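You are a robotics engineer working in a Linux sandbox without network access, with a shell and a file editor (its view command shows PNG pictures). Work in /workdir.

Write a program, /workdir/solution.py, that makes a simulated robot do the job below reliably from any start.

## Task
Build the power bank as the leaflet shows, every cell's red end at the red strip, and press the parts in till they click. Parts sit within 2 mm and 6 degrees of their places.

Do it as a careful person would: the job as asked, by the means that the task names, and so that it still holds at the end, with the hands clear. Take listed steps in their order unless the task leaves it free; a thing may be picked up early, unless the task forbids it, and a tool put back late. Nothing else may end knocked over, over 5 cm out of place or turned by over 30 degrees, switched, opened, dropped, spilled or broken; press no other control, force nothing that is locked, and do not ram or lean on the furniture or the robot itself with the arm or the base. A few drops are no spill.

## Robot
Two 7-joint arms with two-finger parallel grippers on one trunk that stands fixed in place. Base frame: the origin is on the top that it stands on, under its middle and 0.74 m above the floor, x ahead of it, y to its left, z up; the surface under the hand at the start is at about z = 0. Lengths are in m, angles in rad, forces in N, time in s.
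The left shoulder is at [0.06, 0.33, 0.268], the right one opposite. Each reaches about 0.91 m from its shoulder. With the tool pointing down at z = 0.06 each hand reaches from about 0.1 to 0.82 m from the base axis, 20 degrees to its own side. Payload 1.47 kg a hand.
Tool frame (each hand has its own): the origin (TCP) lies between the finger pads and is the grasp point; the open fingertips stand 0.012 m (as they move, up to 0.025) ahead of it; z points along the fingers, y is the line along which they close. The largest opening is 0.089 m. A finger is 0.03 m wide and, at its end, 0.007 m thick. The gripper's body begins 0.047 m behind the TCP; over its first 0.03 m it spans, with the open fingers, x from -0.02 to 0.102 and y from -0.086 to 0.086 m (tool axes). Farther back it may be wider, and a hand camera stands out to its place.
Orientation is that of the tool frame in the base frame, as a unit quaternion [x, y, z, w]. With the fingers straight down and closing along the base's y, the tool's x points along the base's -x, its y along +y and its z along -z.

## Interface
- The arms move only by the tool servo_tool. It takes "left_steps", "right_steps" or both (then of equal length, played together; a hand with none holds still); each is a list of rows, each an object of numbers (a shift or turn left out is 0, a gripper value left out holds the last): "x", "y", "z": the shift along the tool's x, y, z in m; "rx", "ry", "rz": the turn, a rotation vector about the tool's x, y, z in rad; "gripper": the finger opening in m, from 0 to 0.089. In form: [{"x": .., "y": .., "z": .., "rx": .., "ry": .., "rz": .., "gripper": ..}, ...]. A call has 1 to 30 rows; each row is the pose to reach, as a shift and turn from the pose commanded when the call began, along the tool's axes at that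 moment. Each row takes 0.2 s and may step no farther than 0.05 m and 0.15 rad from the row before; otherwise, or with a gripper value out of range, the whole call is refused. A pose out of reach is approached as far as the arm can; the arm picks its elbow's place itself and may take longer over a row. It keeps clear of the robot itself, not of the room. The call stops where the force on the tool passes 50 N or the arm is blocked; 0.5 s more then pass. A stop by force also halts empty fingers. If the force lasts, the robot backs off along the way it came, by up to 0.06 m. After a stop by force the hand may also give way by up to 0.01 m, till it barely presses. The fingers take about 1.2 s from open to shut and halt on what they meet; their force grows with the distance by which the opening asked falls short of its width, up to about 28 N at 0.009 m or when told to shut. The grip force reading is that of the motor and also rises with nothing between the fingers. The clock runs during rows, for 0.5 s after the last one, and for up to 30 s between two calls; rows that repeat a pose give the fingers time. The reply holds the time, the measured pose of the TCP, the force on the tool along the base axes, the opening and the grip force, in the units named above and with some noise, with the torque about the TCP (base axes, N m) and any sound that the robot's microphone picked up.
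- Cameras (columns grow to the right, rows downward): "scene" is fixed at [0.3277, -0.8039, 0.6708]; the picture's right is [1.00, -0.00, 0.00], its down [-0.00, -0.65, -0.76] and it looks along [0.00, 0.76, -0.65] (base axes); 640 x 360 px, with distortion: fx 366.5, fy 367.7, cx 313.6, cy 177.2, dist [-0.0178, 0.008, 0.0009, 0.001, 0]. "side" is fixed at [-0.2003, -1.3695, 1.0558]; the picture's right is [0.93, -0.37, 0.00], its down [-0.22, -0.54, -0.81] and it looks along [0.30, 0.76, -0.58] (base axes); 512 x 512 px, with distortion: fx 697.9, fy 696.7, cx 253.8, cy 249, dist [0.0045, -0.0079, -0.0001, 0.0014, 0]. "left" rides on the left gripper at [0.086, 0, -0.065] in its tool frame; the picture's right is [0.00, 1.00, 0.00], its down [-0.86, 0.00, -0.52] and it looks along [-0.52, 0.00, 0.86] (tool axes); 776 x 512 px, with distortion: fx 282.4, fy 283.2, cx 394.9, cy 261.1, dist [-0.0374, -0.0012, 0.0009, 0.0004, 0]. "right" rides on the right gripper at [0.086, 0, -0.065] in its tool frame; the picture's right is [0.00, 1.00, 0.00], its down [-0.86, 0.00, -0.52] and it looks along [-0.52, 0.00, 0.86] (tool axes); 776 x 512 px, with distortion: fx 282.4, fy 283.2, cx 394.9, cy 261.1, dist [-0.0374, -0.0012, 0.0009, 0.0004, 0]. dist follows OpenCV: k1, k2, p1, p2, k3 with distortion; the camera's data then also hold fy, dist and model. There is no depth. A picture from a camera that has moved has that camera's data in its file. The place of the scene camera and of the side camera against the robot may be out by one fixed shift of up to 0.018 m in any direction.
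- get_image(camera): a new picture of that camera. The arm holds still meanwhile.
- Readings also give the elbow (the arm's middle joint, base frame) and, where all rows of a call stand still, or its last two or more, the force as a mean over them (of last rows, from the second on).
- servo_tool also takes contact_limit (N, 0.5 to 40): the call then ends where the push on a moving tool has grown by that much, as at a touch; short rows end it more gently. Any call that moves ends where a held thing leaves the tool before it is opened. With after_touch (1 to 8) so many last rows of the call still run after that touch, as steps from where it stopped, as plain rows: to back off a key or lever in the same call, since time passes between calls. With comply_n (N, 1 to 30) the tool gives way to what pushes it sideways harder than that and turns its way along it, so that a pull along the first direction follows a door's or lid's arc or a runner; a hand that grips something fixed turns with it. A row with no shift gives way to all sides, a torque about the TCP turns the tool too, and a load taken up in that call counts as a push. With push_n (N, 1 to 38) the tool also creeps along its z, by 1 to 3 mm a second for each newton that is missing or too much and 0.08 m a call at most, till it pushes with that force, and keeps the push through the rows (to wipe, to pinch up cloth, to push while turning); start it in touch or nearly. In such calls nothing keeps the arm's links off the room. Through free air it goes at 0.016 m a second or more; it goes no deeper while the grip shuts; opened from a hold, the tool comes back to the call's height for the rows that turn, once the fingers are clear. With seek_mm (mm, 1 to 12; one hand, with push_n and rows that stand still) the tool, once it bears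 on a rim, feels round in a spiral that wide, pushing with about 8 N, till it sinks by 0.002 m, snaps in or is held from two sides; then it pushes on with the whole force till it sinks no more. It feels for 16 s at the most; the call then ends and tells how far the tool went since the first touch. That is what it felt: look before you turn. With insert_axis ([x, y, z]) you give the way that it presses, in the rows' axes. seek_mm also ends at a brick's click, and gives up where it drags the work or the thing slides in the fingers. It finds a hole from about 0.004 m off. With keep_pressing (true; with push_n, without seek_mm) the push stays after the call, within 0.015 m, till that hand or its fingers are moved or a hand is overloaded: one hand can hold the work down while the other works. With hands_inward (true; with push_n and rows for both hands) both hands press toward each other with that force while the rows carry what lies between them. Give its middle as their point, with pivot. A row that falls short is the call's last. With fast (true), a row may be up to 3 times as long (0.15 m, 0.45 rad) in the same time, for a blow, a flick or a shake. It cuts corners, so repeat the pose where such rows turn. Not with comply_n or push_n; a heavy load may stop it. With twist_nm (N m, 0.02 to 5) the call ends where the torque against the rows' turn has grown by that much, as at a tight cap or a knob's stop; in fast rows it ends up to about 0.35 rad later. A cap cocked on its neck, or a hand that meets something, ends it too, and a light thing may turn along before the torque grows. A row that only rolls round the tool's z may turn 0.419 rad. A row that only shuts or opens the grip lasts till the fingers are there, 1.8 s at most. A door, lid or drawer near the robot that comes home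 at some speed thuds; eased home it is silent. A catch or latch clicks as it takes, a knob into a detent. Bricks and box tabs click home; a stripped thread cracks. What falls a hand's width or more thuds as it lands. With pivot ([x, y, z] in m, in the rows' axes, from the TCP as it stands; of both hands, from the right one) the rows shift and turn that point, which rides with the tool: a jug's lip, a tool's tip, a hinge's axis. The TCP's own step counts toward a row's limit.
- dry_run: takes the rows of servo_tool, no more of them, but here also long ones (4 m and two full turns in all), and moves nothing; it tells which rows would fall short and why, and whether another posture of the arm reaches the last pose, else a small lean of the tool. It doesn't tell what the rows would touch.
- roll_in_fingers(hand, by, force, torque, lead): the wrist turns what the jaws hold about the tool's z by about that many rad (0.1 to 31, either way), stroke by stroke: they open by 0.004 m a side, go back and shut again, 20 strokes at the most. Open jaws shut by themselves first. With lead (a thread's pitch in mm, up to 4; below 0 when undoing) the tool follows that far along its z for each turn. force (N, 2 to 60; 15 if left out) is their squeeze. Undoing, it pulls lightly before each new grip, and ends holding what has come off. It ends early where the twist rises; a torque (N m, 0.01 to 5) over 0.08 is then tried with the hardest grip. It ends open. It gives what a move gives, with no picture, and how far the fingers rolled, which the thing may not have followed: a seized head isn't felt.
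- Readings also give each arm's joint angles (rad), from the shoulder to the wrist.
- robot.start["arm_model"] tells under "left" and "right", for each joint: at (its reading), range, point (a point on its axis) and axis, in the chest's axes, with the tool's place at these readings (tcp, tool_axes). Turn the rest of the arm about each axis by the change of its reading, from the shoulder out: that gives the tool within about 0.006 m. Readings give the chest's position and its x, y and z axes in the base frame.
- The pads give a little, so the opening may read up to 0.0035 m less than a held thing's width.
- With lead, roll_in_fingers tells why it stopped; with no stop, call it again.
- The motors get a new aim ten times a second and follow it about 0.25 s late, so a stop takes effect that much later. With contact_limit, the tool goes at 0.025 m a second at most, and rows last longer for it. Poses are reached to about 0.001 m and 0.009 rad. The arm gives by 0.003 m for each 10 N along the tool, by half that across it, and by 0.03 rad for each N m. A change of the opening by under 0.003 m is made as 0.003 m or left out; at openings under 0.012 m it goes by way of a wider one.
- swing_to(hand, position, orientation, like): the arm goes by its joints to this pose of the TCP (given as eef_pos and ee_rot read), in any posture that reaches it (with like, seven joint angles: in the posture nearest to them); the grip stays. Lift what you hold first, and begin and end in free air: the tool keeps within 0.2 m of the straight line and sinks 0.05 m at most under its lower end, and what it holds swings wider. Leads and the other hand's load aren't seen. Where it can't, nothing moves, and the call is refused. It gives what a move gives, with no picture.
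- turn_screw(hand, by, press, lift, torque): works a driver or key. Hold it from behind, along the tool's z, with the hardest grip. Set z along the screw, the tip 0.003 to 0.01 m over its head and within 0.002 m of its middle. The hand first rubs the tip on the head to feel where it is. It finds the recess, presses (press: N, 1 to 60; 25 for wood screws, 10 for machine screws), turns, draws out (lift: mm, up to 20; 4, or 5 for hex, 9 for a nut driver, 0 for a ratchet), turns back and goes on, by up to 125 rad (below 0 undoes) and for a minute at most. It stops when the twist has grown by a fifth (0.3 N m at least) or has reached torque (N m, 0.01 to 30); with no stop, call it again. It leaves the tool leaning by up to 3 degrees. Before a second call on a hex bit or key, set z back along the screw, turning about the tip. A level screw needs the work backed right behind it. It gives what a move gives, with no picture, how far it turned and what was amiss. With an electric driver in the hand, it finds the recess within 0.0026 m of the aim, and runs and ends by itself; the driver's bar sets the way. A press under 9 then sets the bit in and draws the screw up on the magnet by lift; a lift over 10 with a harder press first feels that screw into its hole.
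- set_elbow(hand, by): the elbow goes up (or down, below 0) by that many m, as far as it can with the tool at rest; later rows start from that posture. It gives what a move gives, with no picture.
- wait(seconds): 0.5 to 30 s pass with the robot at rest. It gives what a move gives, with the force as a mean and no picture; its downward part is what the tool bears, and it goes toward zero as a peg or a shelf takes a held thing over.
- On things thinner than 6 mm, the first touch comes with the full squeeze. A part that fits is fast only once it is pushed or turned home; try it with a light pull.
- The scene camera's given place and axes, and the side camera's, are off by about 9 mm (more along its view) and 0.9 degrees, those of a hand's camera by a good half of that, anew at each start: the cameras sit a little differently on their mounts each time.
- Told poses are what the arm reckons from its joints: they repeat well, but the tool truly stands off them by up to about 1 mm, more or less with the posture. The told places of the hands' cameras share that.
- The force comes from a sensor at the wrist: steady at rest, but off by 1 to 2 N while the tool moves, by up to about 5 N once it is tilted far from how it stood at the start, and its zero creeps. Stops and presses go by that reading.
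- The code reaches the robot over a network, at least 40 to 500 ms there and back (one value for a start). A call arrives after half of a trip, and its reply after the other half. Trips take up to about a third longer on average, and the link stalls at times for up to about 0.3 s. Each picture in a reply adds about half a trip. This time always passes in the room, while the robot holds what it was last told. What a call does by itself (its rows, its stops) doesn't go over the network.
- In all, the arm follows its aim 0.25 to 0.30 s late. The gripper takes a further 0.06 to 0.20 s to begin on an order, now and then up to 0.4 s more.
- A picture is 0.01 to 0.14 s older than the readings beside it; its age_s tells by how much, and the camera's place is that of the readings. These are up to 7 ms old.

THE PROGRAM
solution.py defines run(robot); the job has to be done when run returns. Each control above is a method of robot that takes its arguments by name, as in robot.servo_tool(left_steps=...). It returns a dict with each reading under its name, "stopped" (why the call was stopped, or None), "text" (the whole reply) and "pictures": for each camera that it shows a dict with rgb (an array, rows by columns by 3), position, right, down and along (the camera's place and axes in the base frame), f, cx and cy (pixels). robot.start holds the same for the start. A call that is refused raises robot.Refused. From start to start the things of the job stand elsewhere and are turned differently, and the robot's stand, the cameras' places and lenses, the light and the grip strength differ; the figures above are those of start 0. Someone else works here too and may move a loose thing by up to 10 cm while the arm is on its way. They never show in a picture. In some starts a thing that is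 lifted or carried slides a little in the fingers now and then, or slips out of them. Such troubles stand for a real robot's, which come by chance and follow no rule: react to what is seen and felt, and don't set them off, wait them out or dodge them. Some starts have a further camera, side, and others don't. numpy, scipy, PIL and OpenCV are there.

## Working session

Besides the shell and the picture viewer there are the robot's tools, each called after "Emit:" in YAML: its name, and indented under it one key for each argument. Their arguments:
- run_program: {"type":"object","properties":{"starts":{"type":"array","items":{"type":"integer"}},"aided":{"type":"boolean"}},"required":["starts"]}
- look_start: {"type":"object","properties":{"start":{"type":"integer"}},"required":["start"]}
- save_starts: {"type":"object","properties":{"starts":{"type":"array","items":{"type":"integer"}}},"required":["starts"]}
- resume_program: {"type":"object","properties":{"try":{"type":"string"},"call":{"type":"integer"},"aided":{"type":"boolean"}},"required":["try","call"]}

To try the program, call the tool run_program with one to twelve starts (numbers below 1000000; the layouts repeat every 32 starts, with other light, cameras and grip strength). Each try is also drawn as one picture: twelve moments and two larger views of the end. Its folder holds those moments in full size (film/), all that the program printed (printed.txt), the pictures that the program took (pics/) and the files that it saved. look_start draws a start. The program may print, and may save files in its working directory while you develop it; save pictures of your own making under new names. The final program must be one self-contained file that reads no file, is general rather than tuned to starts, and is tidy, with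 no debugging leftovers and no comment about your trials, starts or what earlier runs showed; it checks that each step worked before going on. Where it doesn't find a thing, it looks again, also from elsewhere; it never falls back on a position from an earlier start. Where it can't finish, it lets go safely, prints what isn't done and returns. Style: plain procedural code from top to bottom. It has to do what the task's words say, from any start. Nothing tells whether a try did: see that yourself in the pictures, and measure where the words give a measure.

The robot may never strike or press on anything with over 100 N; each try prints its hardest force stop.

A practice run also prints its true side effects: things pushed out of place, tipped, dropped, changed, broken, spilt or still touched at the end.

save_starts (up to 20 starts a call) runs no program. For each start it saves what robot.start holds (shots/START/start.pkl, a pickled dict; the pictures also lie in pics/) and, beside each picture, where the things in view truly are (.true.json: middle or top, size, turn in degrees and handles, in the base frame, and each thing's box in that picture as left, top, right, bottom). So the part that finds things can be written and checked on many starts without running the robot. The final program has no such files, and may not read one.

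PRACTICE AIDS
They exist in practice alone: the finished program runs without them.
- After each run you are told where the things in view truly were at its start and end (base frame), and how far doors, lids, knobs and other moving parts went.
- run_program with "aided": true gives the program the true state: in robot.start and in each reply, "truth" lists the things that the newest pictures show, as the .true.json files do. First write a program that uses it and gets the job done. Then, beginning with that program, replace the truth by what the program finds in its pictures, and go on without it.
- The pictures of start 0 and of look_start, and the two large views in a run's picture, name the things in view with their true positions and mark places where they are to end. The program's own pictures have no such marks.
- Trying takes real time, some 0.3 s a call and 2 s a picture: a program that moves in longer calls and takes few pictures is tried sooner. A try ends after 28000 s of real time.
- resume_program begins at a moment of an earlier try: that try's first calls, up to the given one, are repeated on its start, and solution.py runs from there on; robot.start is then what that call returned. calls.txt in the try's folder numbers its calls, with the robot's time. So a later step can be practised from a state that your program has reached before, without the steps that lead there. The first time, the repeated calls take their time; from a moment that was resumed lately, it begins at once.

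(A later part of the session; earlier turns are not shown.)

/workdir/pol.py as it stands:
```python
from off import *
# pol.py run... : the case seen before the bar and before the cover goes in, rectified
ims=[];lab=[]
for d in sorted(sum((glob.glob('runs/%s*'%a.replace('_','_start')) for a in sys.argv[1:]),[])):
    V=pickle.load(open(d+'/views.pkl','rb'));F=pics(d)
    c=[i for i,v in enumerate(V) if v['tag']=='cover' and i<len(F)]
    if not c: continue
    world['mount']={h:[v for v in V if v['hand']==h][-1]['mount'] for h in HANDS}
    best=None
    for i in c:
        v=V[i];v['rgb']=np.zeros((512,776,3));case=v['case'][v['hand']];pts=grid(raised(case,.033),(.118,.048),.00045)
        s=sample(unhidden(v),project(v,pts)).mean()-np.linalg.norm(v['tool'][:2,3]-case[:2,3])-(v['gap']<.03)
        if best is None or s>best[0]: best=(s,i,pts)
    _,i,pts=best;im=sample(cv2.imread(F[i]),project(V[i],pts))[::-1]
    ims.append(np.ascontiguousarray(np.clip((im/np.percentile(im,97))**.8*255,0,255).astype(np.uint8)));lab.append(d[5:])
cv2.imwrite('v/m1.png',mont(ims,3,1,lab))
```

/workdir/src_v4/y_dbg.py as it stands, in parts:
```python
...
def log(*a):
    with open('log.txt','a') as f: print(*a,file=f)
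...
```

Emit:
run_program:
  starts: [96,100,103,110,112,113,114,115,116,117,118,119]

```text
start 96: the program ran to its end; ended at 1147 s after 707 calls; force stops 0; side effects: none; picture: runs/040_start96/film.png
truly, at the start (base frame, m): red contact strip middle [0.443, 0.28, 0.013], turned -90.0 degrees; white contact strip middle [0.403, 0.28, 0.013], turned -90.0 degrees; orange port plate middle [0.27, -0.45, 0.014], turned -78.0 degrees; white torch lens middle [0.242, -0.349, 0.014], turned -78.0 degrees; purple key panel middle [0.253, -0.4, 0.014], turned -78.0 degrees; green round cell middle [0.161, 0.461, 0.009], turned 31.0 degrees; green round cell middle [0.171, 0.411, 0.009], turned 131.0 degrees; green round cell middle [0.336, 0.346, 0.013], turned -10.0 degrees; green round cell middle [0.364, 0.321, 0.013], turned 15.0 degrees; green round cell middle [0.285, 0.263, 0.014], turned 90.0 degrees; green round cell middle [0.285, 0.229, 0.014], turned -90.0 degrees; green round cell middle [0.285, 0.195, 0.014], turned 90.0 degrees; green round cell middle [0.275, 0.142, 0.013], turned -104.0 degrees; blue socket board middle [0.22, -0.246, 0.02], turned -78.0 degrees; charge display middle [0.232, -0.3, 0.014], turned -78.0 degrees; yellow cell bar middle [0.302, -0.331, 0.016], turned -78.0 degrees
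truly, at the end (base frame, m): red contact strip middle [0.355, -0.002, 0.024], turned -90.0 degrees; white contact strip middle [0.285, -0.002, 0.024], turned -90.0 degrees; orange port plate middle [0.32, -0.125, 0.025], turned -90.0 degrees; white torch lens middle [0.282, -0.106, 0.025], turned -90.0 degrees; purple key panel middle [0.358, -0.106, 0.025], turned -91.0 degrees; green round cell middle [0.32, -0.055, 0.024], turned -90.0 degrees; green round cell middle [0.32, -0.077, 0.024], turned -90.0 degrees; green round cell middle [0.32, -0.013, 0.024], turned 90.0 degrees; green round cell middle [0.32, -0.034, 0.024], turned -90.0 degrees; green round cell middle [0.32, 0.009, 0.024], turned -90.0 degrees; green round cell middle [0.32, 0.03, 0.024], turned -90.0 degrees; green round cell middle [0.32, 0.052, 0.024], turned -90.0 degrees; green round cell middle [0.32, 0.073, 0.024], turned -90.0 degrees; blue socket board middle [0.32, -0.106, 0.021], turned -90.0 degrees; charge display middle [0.32, -0.104, 0.028], turned -90.0 degrees; yellow cell bar middle [0.32, -0.001, 0.035], turned -90.0 degrees

start 100: the program ran to its end; ended at 1408 s after 820 calls; force stops 0; side effects: none; picture: runs/040_start100/film.png
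truly, at the start (base frame, m): red contact strip middle [0.448, 0.31, 0.013], turned -88.0 degrees; white contact strip middle [0.408, 0.309, 0.013], turned -88.0 degrees; orange port plate middle [0.288, -0.474, 0.014], turned -70.0 degrees; white torch lens middle [0.245, -0.378, 0.014], turned -70.0 degrees; purple key panel middle [0.263, -0.427, 0.014], turned -70.0 degrees; green round cell middle [0.237, 0.458, 0.009], turned -76.0 degrees; green round cell middle [0.287, 0.39, 0.014], turned 92.0 degrees; green round cell middle [0.198, 0.349, 0.011], turned 86.0 degrees; green round cell middle [0.344, 0.308, 0.013], turned 6.0 degrees; green round cell middle [0.116, 0.191, 0.009], turned 18.0 degrees; green round cell middle [0.281, 0.258, 0.016], turned 41.0 degrees; green round cell middle [0.186, 0.172, 0.009], turned -64.0 degrees; green round cell middle [0.146, 0.002, 0.009], turned -106.0 degrees; blue socket board middle [0.209, -0.28, 0.02], turned -70.0 degrees; charge display middle [0.228, -0.331, 0.014], turned -70.0 degrees; yellow cell bar middle [0.303, -0.352, 0.016], turned -70.0 degrees
truly, at the end (base frame, m): red contact strip middle [0.355, -0.002, 0.024], turned -90.0 degrees; white contact strip middle [0.285, -0.001, 0.024], turned -90.0 degrees; orange port plate middle [0.321, -0.125, 0.025], turned -90.0 degrees; white torch lens middle [0.282, -0.105, 0.025], turned -90.0 degrees; purple key panel middle [0.358, -0.106, 0.025], turned -90.0 degrees; green round cell middle [0.32, -0.012, 0.024], turned -89.0 degrees; green round cell middle [0.32, 0.073, 0.024], turned -91.0 degrees; green round cell middle [0.32, -0.077, 0.024], turned -90.0 degrees; green round cell middle [0.32, 0.052, 0.024], turned -90.0 degrees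; green round cell middle [0.32, -0.055, 0.024], turned -90.0 degrees; green round cell middle [0.32, 0.03, 0.024], turned -90.0 degrees; green round cell middle [0.32, -0.034, 0.024], turned -90.0 degrees; green round cell middle [0.32, 0.009, 0.024], turned -90.0 degrees; blue socket board middle [0.32, -0.106, 0.021], turned -90.0 degrees; charge display middle [0.32, -0.104, 0.028], turned -90.0 degrees; yellow cell bar middle [0.32, -0.001, 0.035], turned -90.0 degrees

start 103: the program ran to its end; ended at 1000 s after 632 calls; force stops 0; side effects: none; picture: runs/040_start103/film.png
truly, at the start (base frame, m): red contact strip middle [0.476, 0.271, 0.013], turned -90.0 degrees; white contact strip middle [0.436, 0.271, 0.013], turned -90.0 degrees; orange port plate middle [0.281, -0.428, 0.014], turned -98.0 degrees; white torch lens middle [0.289, -0.323, 0.014], turned -98.0 degrees; purple key panel middle [0.281, -0.374, 0.014], turned -98.0 degrees; green round cell middle [0.212, 0.328, 0.009], turned 63.0 degrees; green round cell middle [0.222, 0.299, 0.011], turned -98.0 degrees; green round cell middle [0.334, 0.295, 0.016], turned -109.0 degrees; green round cell middle [0.397, 0.253, 0.013], turned -172.0 degrees; green round cell middle [0.318, 0.253, 0.014], turned 90.0 degrees; green round cell middle [0.292, 0.173, 0.015], turned -116.0 degrees; green round cell middle [0.203, 0.197, 0.009], turned 123.0 degrees; green round cell middle [0.228, 0.065, 0.009], turned -59.0 degrees; blue socket board middle [0.303, -0.219, 0.02], turned -98.0 degrees; charge display middle [0.295, -0.273, 0.014], turned -98.0 degrees; yellow cell bar middle [0.352, -0.326, 0.016], turned -98.0 degrees
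truly, at the end (base frame, m): red contact strip middle [0.356, -0.002, 0.024], turned -90.0 degrees; white contact strip middle [0.285, -0.001, 0.024], turned -90.0 degrees; orange port plate middle [0.32, -0.125, 0.025], turned -90.0 degrees; white torch lens middle [0.283, -0.106, 0.025], turned -90.0 degrees; purple key panel middle [0.358, -0.105, 0.025], turned -90.0 degrees; green round cell middle [0.32, -0.055, 0.024], turned 90.0 degrees; green round cell middle [0.32, -0.034, 0.024], turned -90.0 degrees; green round cell middle [0.32, 0.052, 0.024], turned -90.0 degrees; green round cell middle [0.32, 0.009, 0.024], turned -90.0 degrees; green round cell middle [0.32, 0.03, 0.024], turned -90.0 degrees; green round cell middle [0.32, 0.073, 0.024], turned -90.0 degrees; green round cell middle [0.32, -0.012, 0.024], turned -90.0 degrees; green round cell middle [0.32, -0.077, 0.024], turned -90.0 degrees; blue socket board middle [0.32, -0.106, 0.021], turned -90.0 degrees; charge display middle [0.32, -0.104, 0.028], turned -90.0 degrees; yellow cell bar middle [0.32, -0.001, 0.035], turned -90.0 degrees

start 110: the program ran to its end; ended at 957 s after 641 calls; force stops 0; side effects: none; picture: runs/040_start110/film.png
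truly, at the start (base frame, m): red contact strip middle [0.462, 0.089, 0.013], turned -94.0 degrees; white contact strip middle [0.422, 0.092, 0.013], turned -94.0 degrees; orange port plate middle [0.26, -0.686, 0.014], turned -81.0 degrees; white torch lens middle [0.236, -0.584, 0.014], turned -81.0 degrees; purple key panel middle [0.244, -0.635, 0.014], turned -81.0 degrees; green round cell middle [0.359, 0.2, 0.013], turned 37.0 degrees; green round cell middle [0.149, 0.174, 0.009], turned 4.0 degrees; green round cell middle [0.308, 0.151, 0.014], turned -94.0 degrees; green round cell middle [0.305, 0.117, 0.014], turned -94.0 degrees; green round cell middle [0.119, 0.043, 0.009], turned -79.0 degrees; green round cell middle [0.301, 0.049, 0.014], turned -94.0 degrees; green round cell middle [0.298, -0.049, 0.011], turned 106.0 degrees; green round cell middle [0.056, -0.134, 0.009], turned -92.0 degrees; blue socket board middle [0.219, -0.48, 0.02], turned -81.0 degrees; charge display middle [0.227, -0.534, 0.014], turned -81.0 degrees; yellow cell bar middle [0.297, -0.568, 0.016], turned -81.0 degrees
truly, at the end (base frame, m): red contact strip middle [0.355, -0.202, 0.024], turned -90.0 degrees; white contact strip middle [0.285, -0.202, 0.024], turned -90.0 degrees; orange port plate middle [0.32, -0.325, 0.025], turned -90.0 degrees; white torch lens middle [0.283, -0.306, 0.025], turned -90.0 degrees; purple key panel middle [0.358, -0.306, 0.025], turned -90.0 degrees; green round cell middle [0.32, -0.255, 0.024], turned -90.0 degrees; green round cell middle [0.32, -0.277, 0.024], turned -90.0 degrees; green round cell middle [0.32, -0.213, 0.024], turned -90.0 degrees; green round cell middle [0.32, -0.191, 0.024], turned -90.0 degrees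; green round cell middle [0.32, -0.17, 0.024], turned -90.0 degrees; green round cell middle [0.32, -0.148, 0.024], turned -90.0 degrees; green round cell middle [0.32, -0.127, 0.024], turned -90.0 degrees; blue socket board middle [0.32, -0.306, 0.021], turned -90.0 degrees; charge display middle [0.32, -0.304, 0.028], turned -90.0 degrees; yellow cell bar middle [0.32, -0.201, 0.035], turned -90.0 degrees; orange power bank lid middle [0.32, -0.22, 0.042], turned -90.0 degrees

start 112: the program ran to its end; ended at 1000 s after 619 calls; force stops 0; side effects: none; picture: runs/040_start112/film.png
truly, at the start (base frame, m): red contact strip middle [0.485, 0.237, 0.013], turned -83.0 degrees; white contact strip middle [0.445, 0.232, 0.013], turned -83.0 degrees; orange port plate middle [0.212, -0.51, 0.014], turned -95.0 degrees; white torch lens middle [0.214, -0.405, 0.014], turned -95.0 degrees; purple key panel middle [0.21, -0.457, 0.014], turned -95.0 degrees; green round cell middle [0.331, 0.425, 0.009], turned -125.0 degrees; green round cell middle [0.317, 0.302, 0.014], turned 97.0 degrees; green round cell middle [0.078, 0.162, 0.009], turned 161.0 degrees; green round cell middle [0.312, 0.254, 0.016], turned 123.0 degrees; green round cell middle [0.33, 0.2, 0.014], turned 97.0 degrees; green round cell middle [0.176, 0.109, 0.009], turned -109.0 degrees; green round cell middle [0.244, -0.01, 0.009], turned 176.0 degrees; green round cell middle [0.185, -0.003, 0.009], turned -135.0 degrees; blue socket board middle [0.223, -0.3, 0.02], turned -95.0 degrees; charge display middle [0.219, -0.355, 0.014], turned -95.0 degrees; yellow cell bar middle [0.277, -0.405, 0.016], turned -95.0 degrees
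truly, at the end (base frame, m): red contact strip middle [0.355, -0.102, 0.024], turned -90.0 degrees; white contact strip middle [0.285, -0.102, 0.024], turned -90.0 degrees; orange port plate middle [0.321, -0.225, 0.025], turned -90.0 degrees; white torch lens middle [0.283, -0.206, 0.025], turned -90.0 degrees; purple key panel middle [0.358, -0.206, 0.025], turned -90.0 degrees; green round cell middle [0.32, -0.027, 0.024], turned 90.0 degrees; green round cell middle [0.32, -0.134, 0.024], turned -90.0 degrees; green round cell middle [0.32, -0.177, 0.024], turned -90.0 degrees; green round cell middle [0.32, -0.155, 0.024], turned -90.0 degrees; green round cell middle [0.32, -0.07, 0.024], turned -90.0 degrees; green round cell middle [0.32, -0.113, 0.024], turned -90.0 degrees; green round cell middle [0.32, -0.048, 0.024], turned -90.0 degrees; green round cell middle [0.32, -0.091, 0.024], turned -90.0 degrees; blue socket board middle [0.32, -0.206, 0.021], turned -90.0 degrees; charge display middle [0.32, -0.204, 0.028], turned -90.0 degrees; yellow cell bar middle [0.32, -0.101, 0.035], turned -90.0 degrees

start 113: the program ran to its end; ended at 897 s after 614 calls; force stops 0; side effects: none; picture: runs/040_start113/film.png
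truly, at the start (base frame, m): red contact strip middle [0.443, 0.08, 0.013], turned -90.0 degrees; white contact strip middle [0.403, 0.08, 0.013], turned -90.0 degrees; orange port plate middle [0.168, -0.657, 0.014], turned -98.0 degrees; white torch lens middle [0.175, -0.552, 0.014], turned -98.0 degrees; purple key panel middle [0.168, -0.604, 0.014], turned -98.0 degrees; green round cell middle [0.4, 0.309, 0.009], turned -61.0 degrees; green round cell middle [0.254, 0.241, 0.011], turned 30.0 degrees; green round cell middle [0.353, 0.165, 0.013], turned 14.0 degrees; green round cell middle [0.285, 0.097, 0.014], turned -90.0 degrees; green round cell middle [0.285, 0.063, 0.014], turned 90.0 degrees; green round cell middle [0.275, -0.003, 0.015], turned 108.0 degrees; green round cell middle [0.149, 0.065, 0.009], turned 26.0 degrees; green round cell middle [0.285, -0.039, 0.014], turned -90.0 degrees; blue socket board middle [0.19, -0.448, 0.02], turned -98.0 degrees; charge display middle [0.182, -0.503, 0.014], turned -98.0 degrees; yellow cell bar middle [0.239, -0.556, 0.016], turned -98.0 degrees
truly, at the end (base frame, m): red contact strip middle [0.355, -0.202, 0.024], turned -90.0 degrees; white contact strip middle [0.285, -0.202, 0.024], turned -90.0 degrees; orange port plate middle [0.32, -0.325, 0.025], turned -90.0 degrees; white torch lens middle [0.283, -0.306, 0.025], turned -89.0 degrees; purple key panel middle [0.358, -0.306, 0.025], turned -90.0 degrees; green round cell middle [0.32, -0.255, 0.024], turned -90.0 degrees; green round cell middle [0.32, -0.277, 0.024], turned -90.0 degrees; green round cell middle [0.32, -0.234, 0.024], turned -90.0 degrees; green round cell middle [0.32, -0.213, 0.024], turned -90.0 degrees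; green round cell middle [0.32, -0.191, 0.024], turned -90.0 degrees; green round cell middle [0.32, -0.17, 0.024], turned -90.0 degrees; green round cell middle [0.32, -0.148, 0.024], turned -90.0 degrees; green round cell middle [0.32, -0.127, 0.024], turned -90.0 degrees; blue socket board middle [0.32, -0.306, 0.021], turned -90.0 degrees; charge display middle [0.32, -0.304, 0.028], turned -90.0 degrees; yellow cell bar middle [0.32, -0.201, 0.035], turned -90.0 degrees

start 114: the program ran to its end; ended at 1354 s after 819 calls; force stops 0; side effects: none; picture: runs/040_start114/film.png
truly, at the start (base frame, m): red contact strip middle [0.469, 0.157, 0.013], turned -96.0 degrees; white contact strip middle [0.43, 0.161, 0.013], turned -96.0 degrees; orange port plate middle [0.201, -0.534, 0.014], turned -87.0 degrees; white torch lens middle [0.188, -0.429, 0.014], turned -87.0 degrees; purple key panel middle [0.191, -0.481, 0.014], turned -87.0 degrees; green round cell middle [0.344, 0.371, 0.009], turned 126.0 degrees; green round cell middle [0.321, 0.258, 0.014], turned 84.0 degrees; green round cell middle [0.131, 0.184, 0.009], turned 121.0 degrees; green round cell middle [0.314, 0.19, 0.014], turned -96.0 degrees; green round cell middle [0.37, 0.171, 0.013], turned 2.0 degrees; green round cell middle [0.307, 0.123, 0.014], turned -96.0 degrees; green round cell middle [0.308, 0.04, 0.015], turned -18.0 degrees; green round cell middle [0.399, 0.015, 0.009], turned -96.0 degrees; blue socket board middle [0.182, -0.325, 0.02], turned -87.0 degrees; charge display middle [0.186, -0.38, 0.014], turned -87.0 degrees; yellow cell bar middle [0.251, -0.421, 0.016], turned -87.0 degrees
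truly, at the end (base frame, m): red contact strip middle [0.355, -0.102, 0.024], turned -90.0 degrees; white contact strip middle [0.285, -0.102, 0.024], turned -90.0 degrees; orange port plate middle [0.32, -0.225, 0.025], turned -90.0 degrees; white torch lens middle [0.282, -0.206, 0.025], turned -90.0 degrees; purple key panel middle [0.358, -0.206, 0.025], turned -90.0 degrees; green round cell middle [0.32, -0.027, 0.024], turned -90.0 degrees; green round cell middle [0.32, -0.07, 0.024], turned -90.0 degrees; green round cell middle [0.32, -0.155, 0.024], turned -90.0 degrees; green round cell middle [0.32, -0.113, 0.024], turned -90.0 degrees; green round cell middle [0.32, -0.091, 0.024], turned -90.0 degrees; green round cell middle [0.32, -0.048, 0.024], turned -90.0 degrees; green round cell middle [0.32, -0.177, 0.024], turned -90.0 degrees; green round cell middle [0.32, -0.134, 0.024], turned -90.0 degrees; blue socket board middle [0.32, -0.206, 0.021], turned -90.0 degrees; charge display middle [0.32, -0.204, 0.028], turned -90.0 degrees; yellow cell bar middle [0.32, -0.101, 0.035], turned -90.0 degrees

start 115: the program ran to its end; ended at 1112 s after 661 calls; force stops 0; side effects: none; picture: runs/040_start115/film.png
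truly, at the start (base frame, m): red contact strip middle [0.45, 0.291, 0.013], turned -90.0 degrees; white contact strip middle [0.41, 0.29, 0.013], turned -90.0 degrees; orange port plate middle [0.194, -0.432, 0.014], turned -115.0 degrees; white torch lens middle [0.232, -0.334, 0.014], turned -115.0 degrees; purple key panel middle [0.21, -0.381, 0.014], turned -115.0 degrees; green round cell middle [0.174, 0.413, 0.009], turned 35.0 degrees; green round cell middle [0.292, 0.375, 0.014], turned 90.0 degrees; green round cell middle [0.292, 0.341, 0.014], turned -90.0 degrees; green round cell middle [0.336, 0.298, 0.013], turned 107.0 degrees; green round cell middle [0.165, 0.347, 0.009], turned 139.0 degrees; green round cell middle [0.098, 0.135, 0.009], turned 32.0 degrees; green round cell middle [0.347, 0.184, 0.013], turned -54.0 degrees; green round cell middle [0.199, 0.098, 0.009], turned -119.0 degrees; blue socket board middle [0.277, -0.239, 0.02], turned -115.0 degrees; charge display middle [0.253, -0.289, 0.014], turned -115.0 degrees; yellow cell bar middle [0.291, -0.356, 0.016], turned -115.0 degrees
truly, at the end (base frame, m): red contact strip middle [0.355, -0.001, 0.024], turned -90.0 degrees; white contact strip middle [0.285, -0.002, 0.024], turned -90.0 degrees; orange port plate middle [0.321, -0.125, 0.025], turned -90.0 degrees; white torch lens middle [0.283, -0.106, 0.025], turned -90.0 degrees; green round cell middle [0.32, -0.034, 0.024], turned 90.0 degrees; green round cell middle [0.32, 0.073, 0.024], turned -90.0 degrees; green round cell middle [0.32, -0.012, 0.024], turned -90.0 degrees; green round cell middle [0.32, 0.009, 0.024], turned -90.0 degrees; green round cell middle [0.32, -0.077, 0.024], turned -89.0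 degrees; green round cell middle [0.32, -0.055, 0.024], turned -90.0 degrees; green round cell middle [0.32, 0.052, 0.024], turned -90.0 degrees; green round cell middle [0.32, 0.03, 0.024], turned -90.0 degrees; blue socket board middle [0.32, -0.106, 0.021], turned -90.0 degrees; charge display middle [0.32, -0.104, 0.028], turned -90.0 degrees; yellow cell bar middle [0.32, -0.001, 0.035], turned -90.0 degrees; orange power bank lid middle [0.32, -0.02, 0.042], turned -90.0 degrees

start 116: the program ran to its end; ended at 1173 s after 673 calls; force stops 0; side effects: none; picture: runs/040_start116/film.png
truly, at the start (base frame, m): red contact strip middle [0.461, 0.095, 0.013], turned -85.0 degrees; white contact strip middle [0.421, 0.091, 0.013], turned -85.0 degrees; orange port plate middle [0.284, -0.656, 0.014], turned -92.0 degrees; white torch lens middle [0.281, -0.55, 0.014], turned -92.0 degrees; purple key panel middle [0.279, -0.602, 0.014], turned -92.0 degrees; green round cell middle [0.293, 0.2, 0.014], turned -85.0 degrees; green round cell middle [0.296, 0.166, 0.014], turned 95.0 degrees; green round cell middle [0.142, 0.051, 0.009], turned 166.0 degrees; green round cell middle [0.19, 0.062, 0.009], turned -176.0 degrees; green round cell middle [0.305, 0.064, 0.014], turned 95.0 degrees; green round cell middle [0.066, -0.112, 0.009], turned -108.0 degrees; green round cell middle [0.165, -0.2, 0.009], turned 153.0 degrees; green round cell middle [0.09, -0.176, 0.009], turned -75.0 degrees; blue socket board middle [0.285, -0.445, 0.02], turned -92.0 degrees; charge display middle [0.283, -0.5, 0.014], turned -92.0 degrees; yellow cell bar middle [0.344, -0.548, 0.016], turned -92.0 degrees
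truly, at the end (base frame, m): red contact strip middle [0.356, -0.201, 0.024], turned -90.0 degrees; white contact strip middle [0.285, -0.202, 0.024], turned -90.0 degrees; orange port plate middle [0.32, -0.325, 0.025], turned -90.0 degrees; white torch lens middle [0.283, -0.306, 0.025], turned -90.0 degrees; purple key panel middle [0.358, -0.306, 0.025], turned -90.0 degrees; green round cell middle [0.32, -0.234, 0.024], turned -90.0 degrees; green round cell middle [0.32, -0.212, 0.024], turned -90.0 degrees; green round cell middle [0.32, -0.17, 0.024], turned -90.0 degrees; green round cell middle [0.32, -0.127, 0.024], turned -90.0 degrees; green round cell middle [0.32, -0.148, 0.024], turned -90.0 degrees; green round cell middle [0.32, -0.191, 0.024], turned -90.0 degrees; green round cell middle [0.32, -0.255, 0.024], turned -90.0 degrees; green round cell middle [0.32, -0.277, 0.024], turned -90.0 degrees; blue socket board middle [0.32, -0.306, 0.021], turned -90.0 degrees; charge display middle [0.32, -0.304, 0.028], turned -91.0 degrees; yellow cell bar middle [0.32, -0.201, 0.035], turned -90.0 degrees

start 117: the program ran to its end; ended at 1336 s after 738 calls; force stops 0; side effects: none; picture: runs/040_start117/film.png
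truly, at the start (base frame, m): red contact strip middle [0.443, 0.08, 0.013], turned -90.0 degrees; white contact strip middle [0.403, 0.08, 0.013], turned -90.0 degrees; orange port plate middle [0.233, -0.643, 0.014], turned -100.0 degrees; white torch lens middle [0.243, -0.538, 0.014], turned -100.0 degrees; purple key panel middle [0.235, -0.59, 0.014], turned -100.0 degrees; green round cell middle [0.099, 0.171, 0.009], turned 151.0 degrees; green round cell middle [0.18, 0.264, 0.009], turned -2.0 degrees; green round cell middle [0.285, 0.131, 0.014], turned -90.0 degrees; green round cell middle [0.356, 0.128, 0.013], turned -169.0 degrees; green round cell middle [0.285, 0.063, 0.014], turned 90.0 degrees; green round cell middle [0.285, 0.029, 0.014], turned -90.0 degrees; green round cell middle [0.147, 0.016, 0.009], turned -168.0 degrees; green round cell middle [0.285, -0.039, 0.014], turned -90.0 degrees; blue socket board middle [0.261, -0.435, 0.02], turned -100.0 degrees; charge display middle [0.252, -0.489, 0.014], turned -100.0 degrees; yellow cell bar middle [0.306, -0.544, 0.016], turned -100.0 degrees
truly, at the end (base frame, m): red contact strip middle [0.356, -0.202, 0.024], turned -90.0 degrees; white contact strip middle [0.285, -0.202, 0.024], turned -90.0 degrees; orange port plate middle [0.32, -0.325, 0.025], turned -90.0 degrees; white torch lens middle [0.282, -0.306, 0.025], turned -90.0 degrees; purple key panel middle [0.358, -0.306, 0.025], turned -90.0 degrees; green round cell middle [0.32, -0.256, 0.024], turned -90.0 degrees; green round cell middle [0.32, -0.277, 0.024], turned -90.0 degrees; green round cell middle [0.32, -0.213, 0.024], turned -90.0 degrees; green round cell middle [0.32, -0.234, 0.024], turned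 -90.0 degrees; green round cell middle [0.32, -0.191, 0.024], turned -90.0 degrees; green round cell middle [0.32, -0.17, 0.024], turned -90.0 degrees; green round cell middle [0.32, -0.149, 0.024], turned -90.0 degrees; green round cell middle [0.32, -0.127, 0.024], turned -90.0 degrees; blue socket board middle [0.32, -0.306, 0.021], turned -90.0 degrees; charge display middle [0.32, -0.304, 0.028], turned -89.0 degrees; yellow cell bar middle [0.32, -0.201, 0.035], turned -90.0 degrees

start 118: the program ran to its end; ended at 1027 s after 652 calls; force stops 0; side effects: none; picture: runs/040_start118/film.png
truly, at the start (base frame, m): red contact strip middle [0.448, 0.118, 0.013], turned -89.0 degrees; white contact strip middle [0.408, 0.117, 0.013], turned -89.0 degrees; orange port plate middle [0.153, -0.631, 0.014], turned -102.0 degrees; white torch lens middle [0.168, -0.527, 0.014], turned -102.0 degrees; purple key panel middle [0.157, -0.578, 0.014], turned -102.0 degrees; green round cell middle [0.319, 0.263, 0.012], turned 6.0 degrees; green round cell middle [0.177, 0.147, 0.009], turned 30.0 degrees; green round cell middle [0.289, 0.165, 0.014], turned -89.0 degrees; green round cell middle [0.132, 0.073, 0.009], turned -60.0 degrees; green round cell middle [0.291, 0.097, 0.014], turned 91.0 degrees; green round cell middle [0.291, 0.063, 0.014], turned -89.0 degrees; green round cell middle [0.176, -0.111, 0.009], turned 79.0 degrees; green round cell middle [0.3, -0.073, 0.009], turned 82.0 degrees; blue socket board middle [0.189, -0.424, 0.02], turned -102.0 degrees; charge display middle [0.178, -0.478, 0.014], turned -102.0 degrees; yellow cell bar middle [0.23, -0.535, 0.016], turned -102.0 degrees
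truly, at the end (base frame, m): red contact strip middle [0.355, -0.202, 0.024], turned -90.0 degrees; white contact strip middle [0.285, -0.202, 0.024], turned -90.0 degrees; orange port plate middle [0.321, -0.325, 0.025], turned -90.0 degrees; white torch lens middle [0.282, -0.306, 0.025], turned -90.0 degrees; purple key panel middle [0.358, -0.306, 0.025], turned -90.0 degrees; green round cell middle [0.32, -0.277, 0.024], turned -90.0 degrees; green round cell middle [0.32, -0.149, 0.024], turned 90.0 degrees; green round cell middle [0.32, -0.256, 0.024], turned -90.0 degrees; green round cell middle [0.32, -0.17, 0.024], turned -90.0 degrees; green round cell middle [0.32, -0.213, 0.024], turned -89.0 degrees; green round cell middle [0.32, -0.191, 0.024], turned -90.0 degrees; green round cell middle [0.32, -0.127, 0.024], turned -90.0 degrees; green round cell middle [0.32, -0.234, 0.024], turned -90.0 degrees; blue socket board middle [0.32, -0.306, 0.021], turned -90.0 degrees; charge display middle [0.32, -0.304, 0.028], turned -90.0 degrees; yellow cell bar middle [0.32, -0.201, 0.035], turned -90.0 degrees

start 119: the program ran to its end; ended at 1240 s after 743 calls; force stops 0; side effects: none; picture: runs/040_start119/film.png
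truly, at the start (base frame, m): red contact strip middle [0.422, 0.038, 0.013], turned -90.0 degrees; white contact strip middle [0.382, 0.038, 0.013], turned -90.0 degrees; orange port plate middle [0.167, -0.751, 0.014], turned -60.0 degrees; white torch lens middle [0.108, -0.663, 0.014], turned -60.0 degrees; purple key panel middle [0.134, -0.708, 0.014], turned -60.0 degrees; green round cell middle [0.273, 0.232, 0.009], turned 0.0 degrees; green round cell middle [0.264, 0.123, 0.014], turned 90.0 degrees; green round cell middle [0.119, 0.113, 0.009], turned 29.0 degrees; green round cell middle [0.11, 0.051, 0.009], turned -177.0 degrees; green round cell middle [0.312, 0.025, 0.013], turned 99.0 degrees; green round cell middle [0.264, -0.013, 0.014], turned -90.0 degrees; green round cell middle [0.256, -0.067, 0.015], turned 69.0 degrees; green round cell middle [0.046, -0.186, 0.009], turned -41.0 degrees; blue socket board middle [0.055, -0.573, 0.02], turned -60.0 degrees; charge display middle [0.083, -0.62, 0.014], turned -60.0 degrees; yellow cell bar middle [0.16, -0.627, 0.016], turned -60.0 degrees
truly, at the end (base frame, m): red contact strip middle [0.305, -0.252, 0.024], turned -90.0 degrees; white contact strip middle [0.235, -0.252, 0.024], turned -90.0 degrees; orange port plate middle [0.27, -0.375, 0.025], turned -90.0 degrees; white torch lens middle [0.232, -0.356, 0.025], turned -90.0 degrees; purple key panel middle [0.308, -0.356, 0.025], turned -89.0 degrees; green round cell middle [0.27, -0.262, 0.024], turned -90.0 degrees; green round cell middle [0.27, -0.327, 0.024], turned -90.0 degrees; green round cell middle [0.27, -0.284, 0.024], turned 90.0 degrees; green round cell middle [0.27, -0.241, 0.024], turned 90.0 degrees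; green round cell middle [0.27, -0.177, 0.024], turned -90.0 degrees; green round cell middle [0.27, -0.198, 0.024], turned -90.0 degrees; green round cell middle [0.27, -0.22, 0.024], turned -90.0 degrees; green round cell middle [0.27, -0.305, 0.024], turned -90.0 degrees; blue socket board middle [0.27, -0.356, 0.021], turned -90.0 degrees; charge display middle [0.27, -0.354, 0.028], turned -90.0 degrees; yellow cell bar middle [0.27, -0.251, 0.035], turned -90.0 degrees
```

```bash
cd /workdir && cat > sumr.sh <<'EOF'
#!/bin/bash
for d in runs/$1_start*; do echo "== $d printed: $(cat $d/printed.txt | tr '\n' ' ' | cut -c1-100) | snaps $(grep -o snap $d/log.txt | wc -l) pops $(grep -c 'pop' $d/log.txt) thuds $(grep -c thud $d/log.txt) left $(grep -c 'left the tool' $d/log.txt) LOST $(grep -c LOST $d/notes.txt) MISSED $(grep -c MISSED $d/notes.txt) placed $(grep -c placed $d/notes.txt) drag $(grep -c drag $d/notes.txt) handover $(grep -c handover $d/notes.txt) reach $(grep -c 'out of reach' $d/notes.txt) noreach $(grep -c 'no reach' $d/notes.txt)"; awk '/^plan/{n=$2" "$3} /LOST|MISSED|^!!|reversed|None/{print "     ",n,":",$0}' $d/notes.txt | sed 's/  */ /g' | cut -c1-${2:-130}; done
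EOF
chmod +x sumr.sh; ./sumr.sh 040; python3 pol.py 040
```

```text
== runs/040_start100 printed:  | snaps 12 pops 0 thuds 0 left 1 LOST 1 MISSED 0 placed 2 drag 0 handover 0 reach 0 noreach 11
 cell call : !! 427 left stopped in row 23 (left hand): the held thing left the tool; the commanded pose is now the measured one
 cell call : look round LOST [389.7 164.1 65.2]
 cell call : located cell s0.83 [350.2 220.2 12.8] yaw -3 tilt 31 None view 73
 cell call : located cell s0.83 [350.2 219.9 12.5] yaw -8 tilt 80 None view 77
== runs/040_start103 printed:  | snaps 12 pops 0 thuds 0 left 0 LOST 0 MISSED 0 placed 0 drag 0 handover 0 reach 0 noreach 2
== runs/040_start110 printed:  | snaps 12 pops 0 thuds 0 left 0 LOST 0 MISSED 0 placed 1 drag 0 handover 0 reach 0 noreach 0
== runs/040_start112 printed:  | snaps 12 pops 0 thuds 0 left 0 LOST 0 MISSED 0 placed 1 drag 0 handover 0 reach 0 noreach 0
== runs/040_start113 printed:  | snaps 12 pops 0 thuds 0 left 0 LOST 0 MISSED 0 placed 0 drag 0 handover 0 reach 0 noreach 0
== runs/040_start114 printed:  | snaps 12 pops 0 thuds 0 left 1 LOST 3 MISSED 2 placed 3 drag 0 handover 0 reach 2 noreach 2
 display call : !! 219 right right hand out of reach, approached as far as the arm can: row 4 (row 4: the arm would meet the robot
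 display call : !! 221 right right hand out of reach, approached as far as the arm can: row 1 (row 1: the arm would meet the robot
 display call : set down None
 display call : look round LOST [ 186. -378.7 17.4]
 display call : located display s0.79 [ 185.4 -378.5 16.1] yaw -83 tilt 24 None view 43
 display call : !! 275 right stopped in row 1 (right hand): the held thing left the tool; the commanded pose is now the measured o
 display call : MISSED op 0.0
 display call : look round LOST [ 185.2 -376.9 19.7]
 display call : located display s0.74 [ 186.4 -393.1 11.7] yaw -83 tilt 0 None view 48
 cell call : MISSED op 30.1
 cell call : look round LOST [307.4 38.8 6.3]
 cell call : located cell s0.82 [307.9 38.3 14.3] yaw -39 tilt 31 None view 102
== runs/040_start115 printed:  | snaps 12 pops 0 thuds 0 left 0 LOST 0 MISSED 0 placed 2 drag 0 handover 0 reach 0 noreach 0
== runs/040_start116 printed:  | snaps 12 pops 0 thuds 0 left 0 LOST 1 MISSED 0 placed 1 drag 0 handover 0 reach 1 noreach 0
 cell call : !! 524 right right hand out of reach, approached as far as the arm can: row 7 (row 7: joint 3, 5 at its end (1 is at 
 cell call : set down None
 cell call : set down None
 cell call : look round LOST [ 220.8 -169.4 10.3]
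 cell call : located cell s0.82 [ 220.8 -170.1 9.1] yaw 98 tilt 146 None view 83
== runs/040_start117 printed:  | snaps 12 pops 0 thuds 0 left 1 LOST 1 MISSED 0 placed 2 drag 0 handover 0 reach 0 noreach 0
 cell call : !! 495 left stopped in row 3 (left hand): the held thing left the tool; the commanded pose is now the measured one
 cell call : look round LOST [103.7 145.8 65.3]
 cell call : located cell s0.81 [107.5 145.7 8.5] yaw 151 tilt 67 None view 81
== runs/040_start118 printed:  | snaps 12 pops 0 thuds 0 left 0 LOST 0 MISSED 0 placed 0 drag 0 handover 0 reach 0 noreach 0
 display call : located display s0.52 [338.7 267.9 2.3] yaw -89 tilt 0 None view 38
 display None : plan display None
== runs/040_start119 printed:  | snaps 12 pops 0 thuds 0 left 0 LOST 1 MISSED 0 placed 2 drag 0 handover 0 reach 1 noreach 5
 cell call : !! 552 right right hand out of reach, approached as far as the arm can: row 2 (row 2: the arm would meet the robot's 
 cell call : set down None
 cell call : look round LOST [ 136. -162.3 9.6]
 cell call : located cell s0.85 [ 128.6 -154.2 8.2] yaw -41 tilt 12 None view 88
== runs/040_start96 printed:  | snaps 13 pops 2 thuds 0 left 0 LOST 1 MISSED 1 placed 2 drag 0 handover 0 reach 1 noreach 2
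 board call : !! 167 right heard: pop None
 cell call : !! 567 left left hand out of reach, approached as far as the arm can: row 7 (row 7: the arm would meet the robot's bo
 cell call : MISSED op 30.4
 cell call : look round LOST [172.3 413.6 9.5]
 cell call : located cell s0.85 [170.4 412.5 8.7] yaw -48 tilt 128 None view 91/workdir/pol.py:15: RuntimeWarning: invalid value encountered in divide
  ims.append(np.ascontiguousarray(np.clip((im/np.percentile(im,97))**.8*255,0,255).astype(np.uint8)));lab.append(d[5:])
/workdir/pol.py:15: RuntimeWarning: invalid value encountered in cast
  ims.append(np.ascontiguousarray(np.clip((im/np.percentile(im,97))**.8*255,0,255).astype(np.uint8)));lab.append(d[5:])
```

View /workdir/v/m1.png

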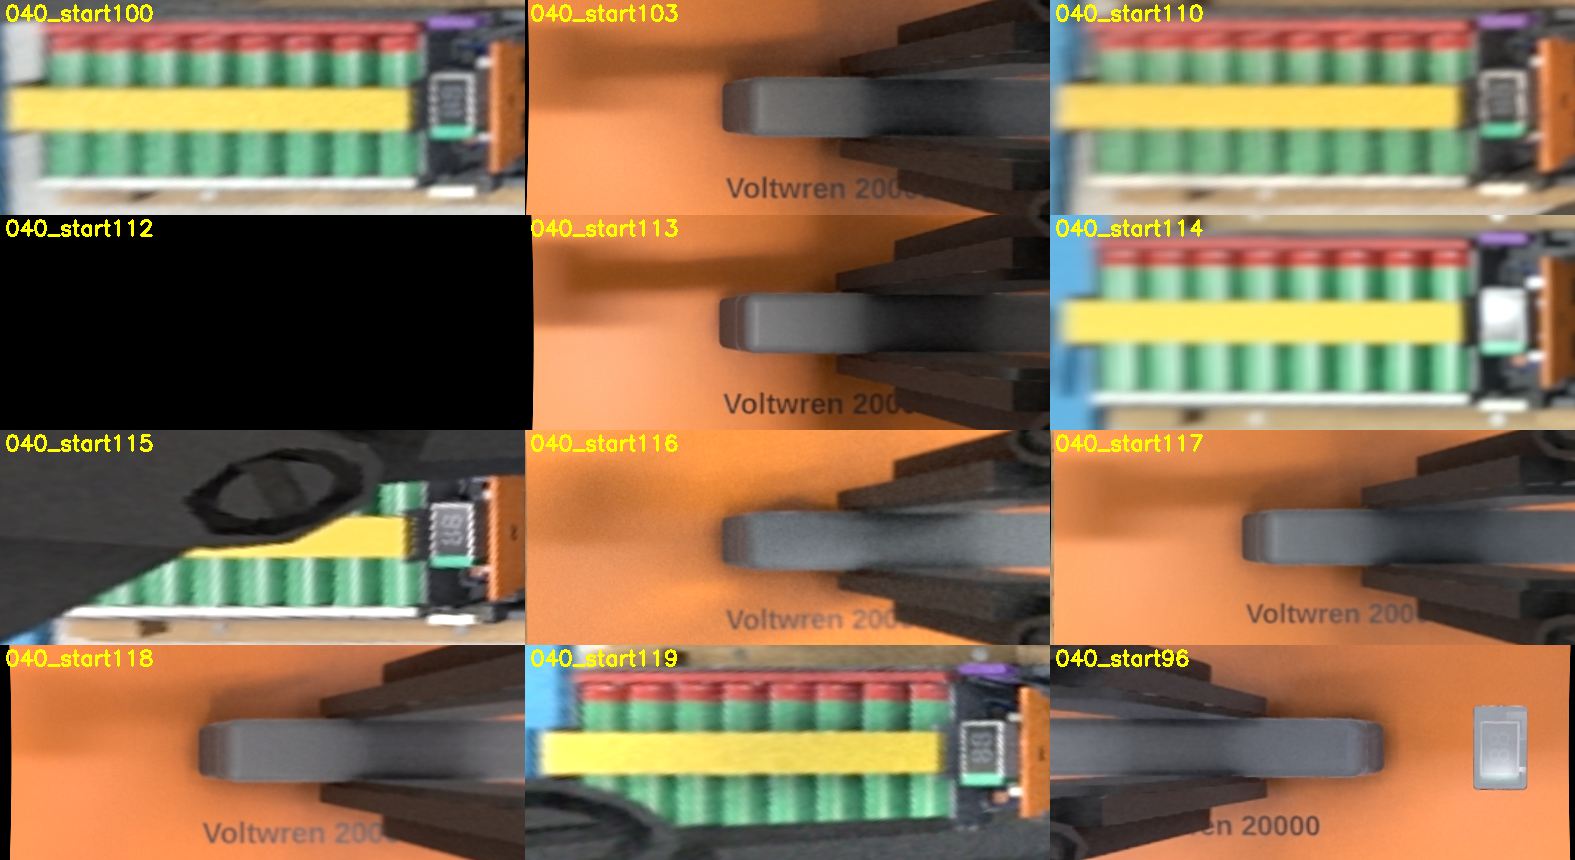

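```bash
cd /workdir && cat pol.py; grep -n -B12 -A8 "heard: pop" runs/040_start96/log.txt | cut -c1-200 | head -60; grep -c "pop" runs/040_start96/log.txt
```

```text
from off import *
# pol.py run... : the case seen before the bar and before the cover goes in, rectified
ims=[];lab=[]
for d in sorted(sum((glob.glob('runs/%s*'%a.replace('_','_start')) for a in sys.argv[1:]),[])):
    V=pickle.load(open(d+'/views.pkl','rb'));F=pics(d)
    c=[i for i,v in enumerate(V) if v['tag']=='cover' and i<len(F)]
    if not c: continue
    world['mount']={h:[v for v in V if v['hand']==h][-1]['mount'] for h in HANDS}
    best=None
    for i in c:
        v=V[i];v['rgb']=np.zeros((512,776,3));case=v['case'][v['hand']];pts=grid(raised(case,.033),(.118,.048),.00045)
        s=sample(unhidden(v),project(v,pts)).mean()-np.linalg.norm(v['tool'][:2,3]-case[:2,3])-(v['gap']<.03)
        if best is None or s>best[0]: best=(s,i,pts)
    _,i,pts=best;im=sample(cv2.imread(F[i]),project(V[i],pts))[::-1]
    ims.append(np.ascontiguousarray(np.clip((im/np.percentile(im,97))**.8*255,0,255).astype(np.uint8)));lab.append(d[5:])
cv2.imwrite('v/m1.png',mont(ims,3,1,lab))
174- mv 159 r t244 at [ 220.4 -246.4   42.6] miss [ 0.2  0.1 -0.1  0.  -0.   0.6] F [ 0.4  0.5 -0.1] op 39.0    q -1.2 0.3 1.9 2.8 2.6 -0.5 -0.5
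175- mv 160 r t246 at [ 220.2 -246.8   72.7] miss [-0.1 -0.3 -0.   0.  -0.   0.5] F [ 0.4  0.5 -0.7] op 39.0    q -1.4 0.4 2.1 2.8 2.6 -0.7 -0.5
176- mv 161 r t247 at [ 231.8 -240.8   83.8] miss [ 0.4 -0.1 -0.3  0.  -0.   0.4] F [ 0.5  0.2 -0.9] op 39.0    q -1.3 0.4 2.1 2.7 2.6 -0.7 -0.5
177- mv 162 r t249 at [ 320.4 -106.8   83.9] miss [ 0.3  0.  -0.2 -2.8 -5.7  1.9] F [ 0.4  0.4 -0.8] op 39.0    q -0.2 0.5 1.1 2.2 2.5 -0.8 -0.2
178- view 35 right board
179-  held [ 0.7 -0.1  0.9 -0.   0.5 -0. ] s1.00 op 39.0 
180-  case 0 [ 0.  0.  0. -0.] view 35
181- mv 164 r t250 at [ 320.4 -106.    67.4] miss [ 0.3 -0.   0.2 -3.2 -5.6  0.2] F [ 0.5  0.8 -0.6] op 39.0    q -0.1 0.5 1.1 2.2 2.4 -0.8 -0.2
182- mv 165 r t253 at [ 320.4 -105.6   44.4] miss [ 0.3  0.4  1.7 -3.2 -5.6  1.6] F [ 0.3  0.5 -0.2] op 39.0 {'contact_limit': 3} STOP  q -0.1 0.6 1.0 2.2 2.4 -0.8 -0.1
183-  in above 1.7 [-0.3  0.4  2.2  0.1] [ 0.3  0.5 -0.2] call 165
184- mv 166 r t255 at [ 320.3 -105.9   43.2] miss [-0.1 -0.3 -1.2 -7.1  4.2 -1.5] F [-2.2 -1.2 14.9] op 39.0 {'push_n': 16}  heard: snap q -0.1 0.6 1.0 2.2 2.4 -0.8 -0.1
185-  push 16 1 43.2
186: mv 167 r t257 at [ 320.3 -105.9   44.2] miss [-0.1 -0.2  0.  -5.7  3.4 -1.2] F [ 0.7  0.5 -1. ] op 43.2   heard: pop q -0.1 0.6 1.0 2.2 2.4 -0.8 -0.1
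187:!! 167 right heard: pop None
188- mv 168 r t258 at [ 320.2 -107.    72.1] miss [-0.2 -1.3 -7.1  5.4  1.3 -0.9] F [ 0.5  0.4 -1. ] op 43.2    q -0.1 0.5 1.1 2.2 2.5 -0.8 -0.2
189- mv 169 r t259 at [ 320.2 -106.7   84.1] miss [-0.1 -0.7  0.4  4.3  1.  -0.7] F [ 0.6  0.2 -0.9] op 43.2    q -0.2 0.5 1.1 2.2 2.5 -0.9 -0.2
190- mv 171 r t260 at [ 320.1 -106.7   83.8] miss [-0.   0.2  0.1 -0.   0.   0.5] F [ 0.4  0.5 -0.6] op 43.2    q -0.2 0.5 1.1 2.2 2.5 -0.8 -0.2
191- mv 172 r t262 at [ 320.2 -106.8   83.8] miss [ 0.1  0.1  0.1 -0.   0.   0.4] F [ 0.5  0.6 -0.8] op 0.0    q -0.2 0.5 1.1 2.2 2.5 -0.8 -0.2
192- mv 173 r t263 at [ 320.  -107.4   60.9] miss [-0.1 -0.5  0.2 -0.   0.   0.5] F [ 0.7  0.5 -0.7] op 0.0    q -0.1 0.6 1.1 2.2 2.4 -0.8 -0.2
193- mv 174 r t265 at [ 320.1 -107.1   49.5] miss [-0.  -0.2  5.8 -0.   0.   0.5] F [0.4 0.4 0.5] op 0.0 {'contact_limit': 3} STOP  q -0.1 0.6 1.1 2.2 2.4 -0.8 -0.1
194-  press board True proud 0.8
195- mv 175 r t266 at [ 320.  -106.9   48.3] miss [-0.1  0.2 -1.2  0.  -2.8  0. ] F [-1.5 -2.1 13.2] op 0.0 {'push_n': 14}  heard: snap q -0.1 0.6 1.1 2.2 2.4 -0.8 -0.1
2
```

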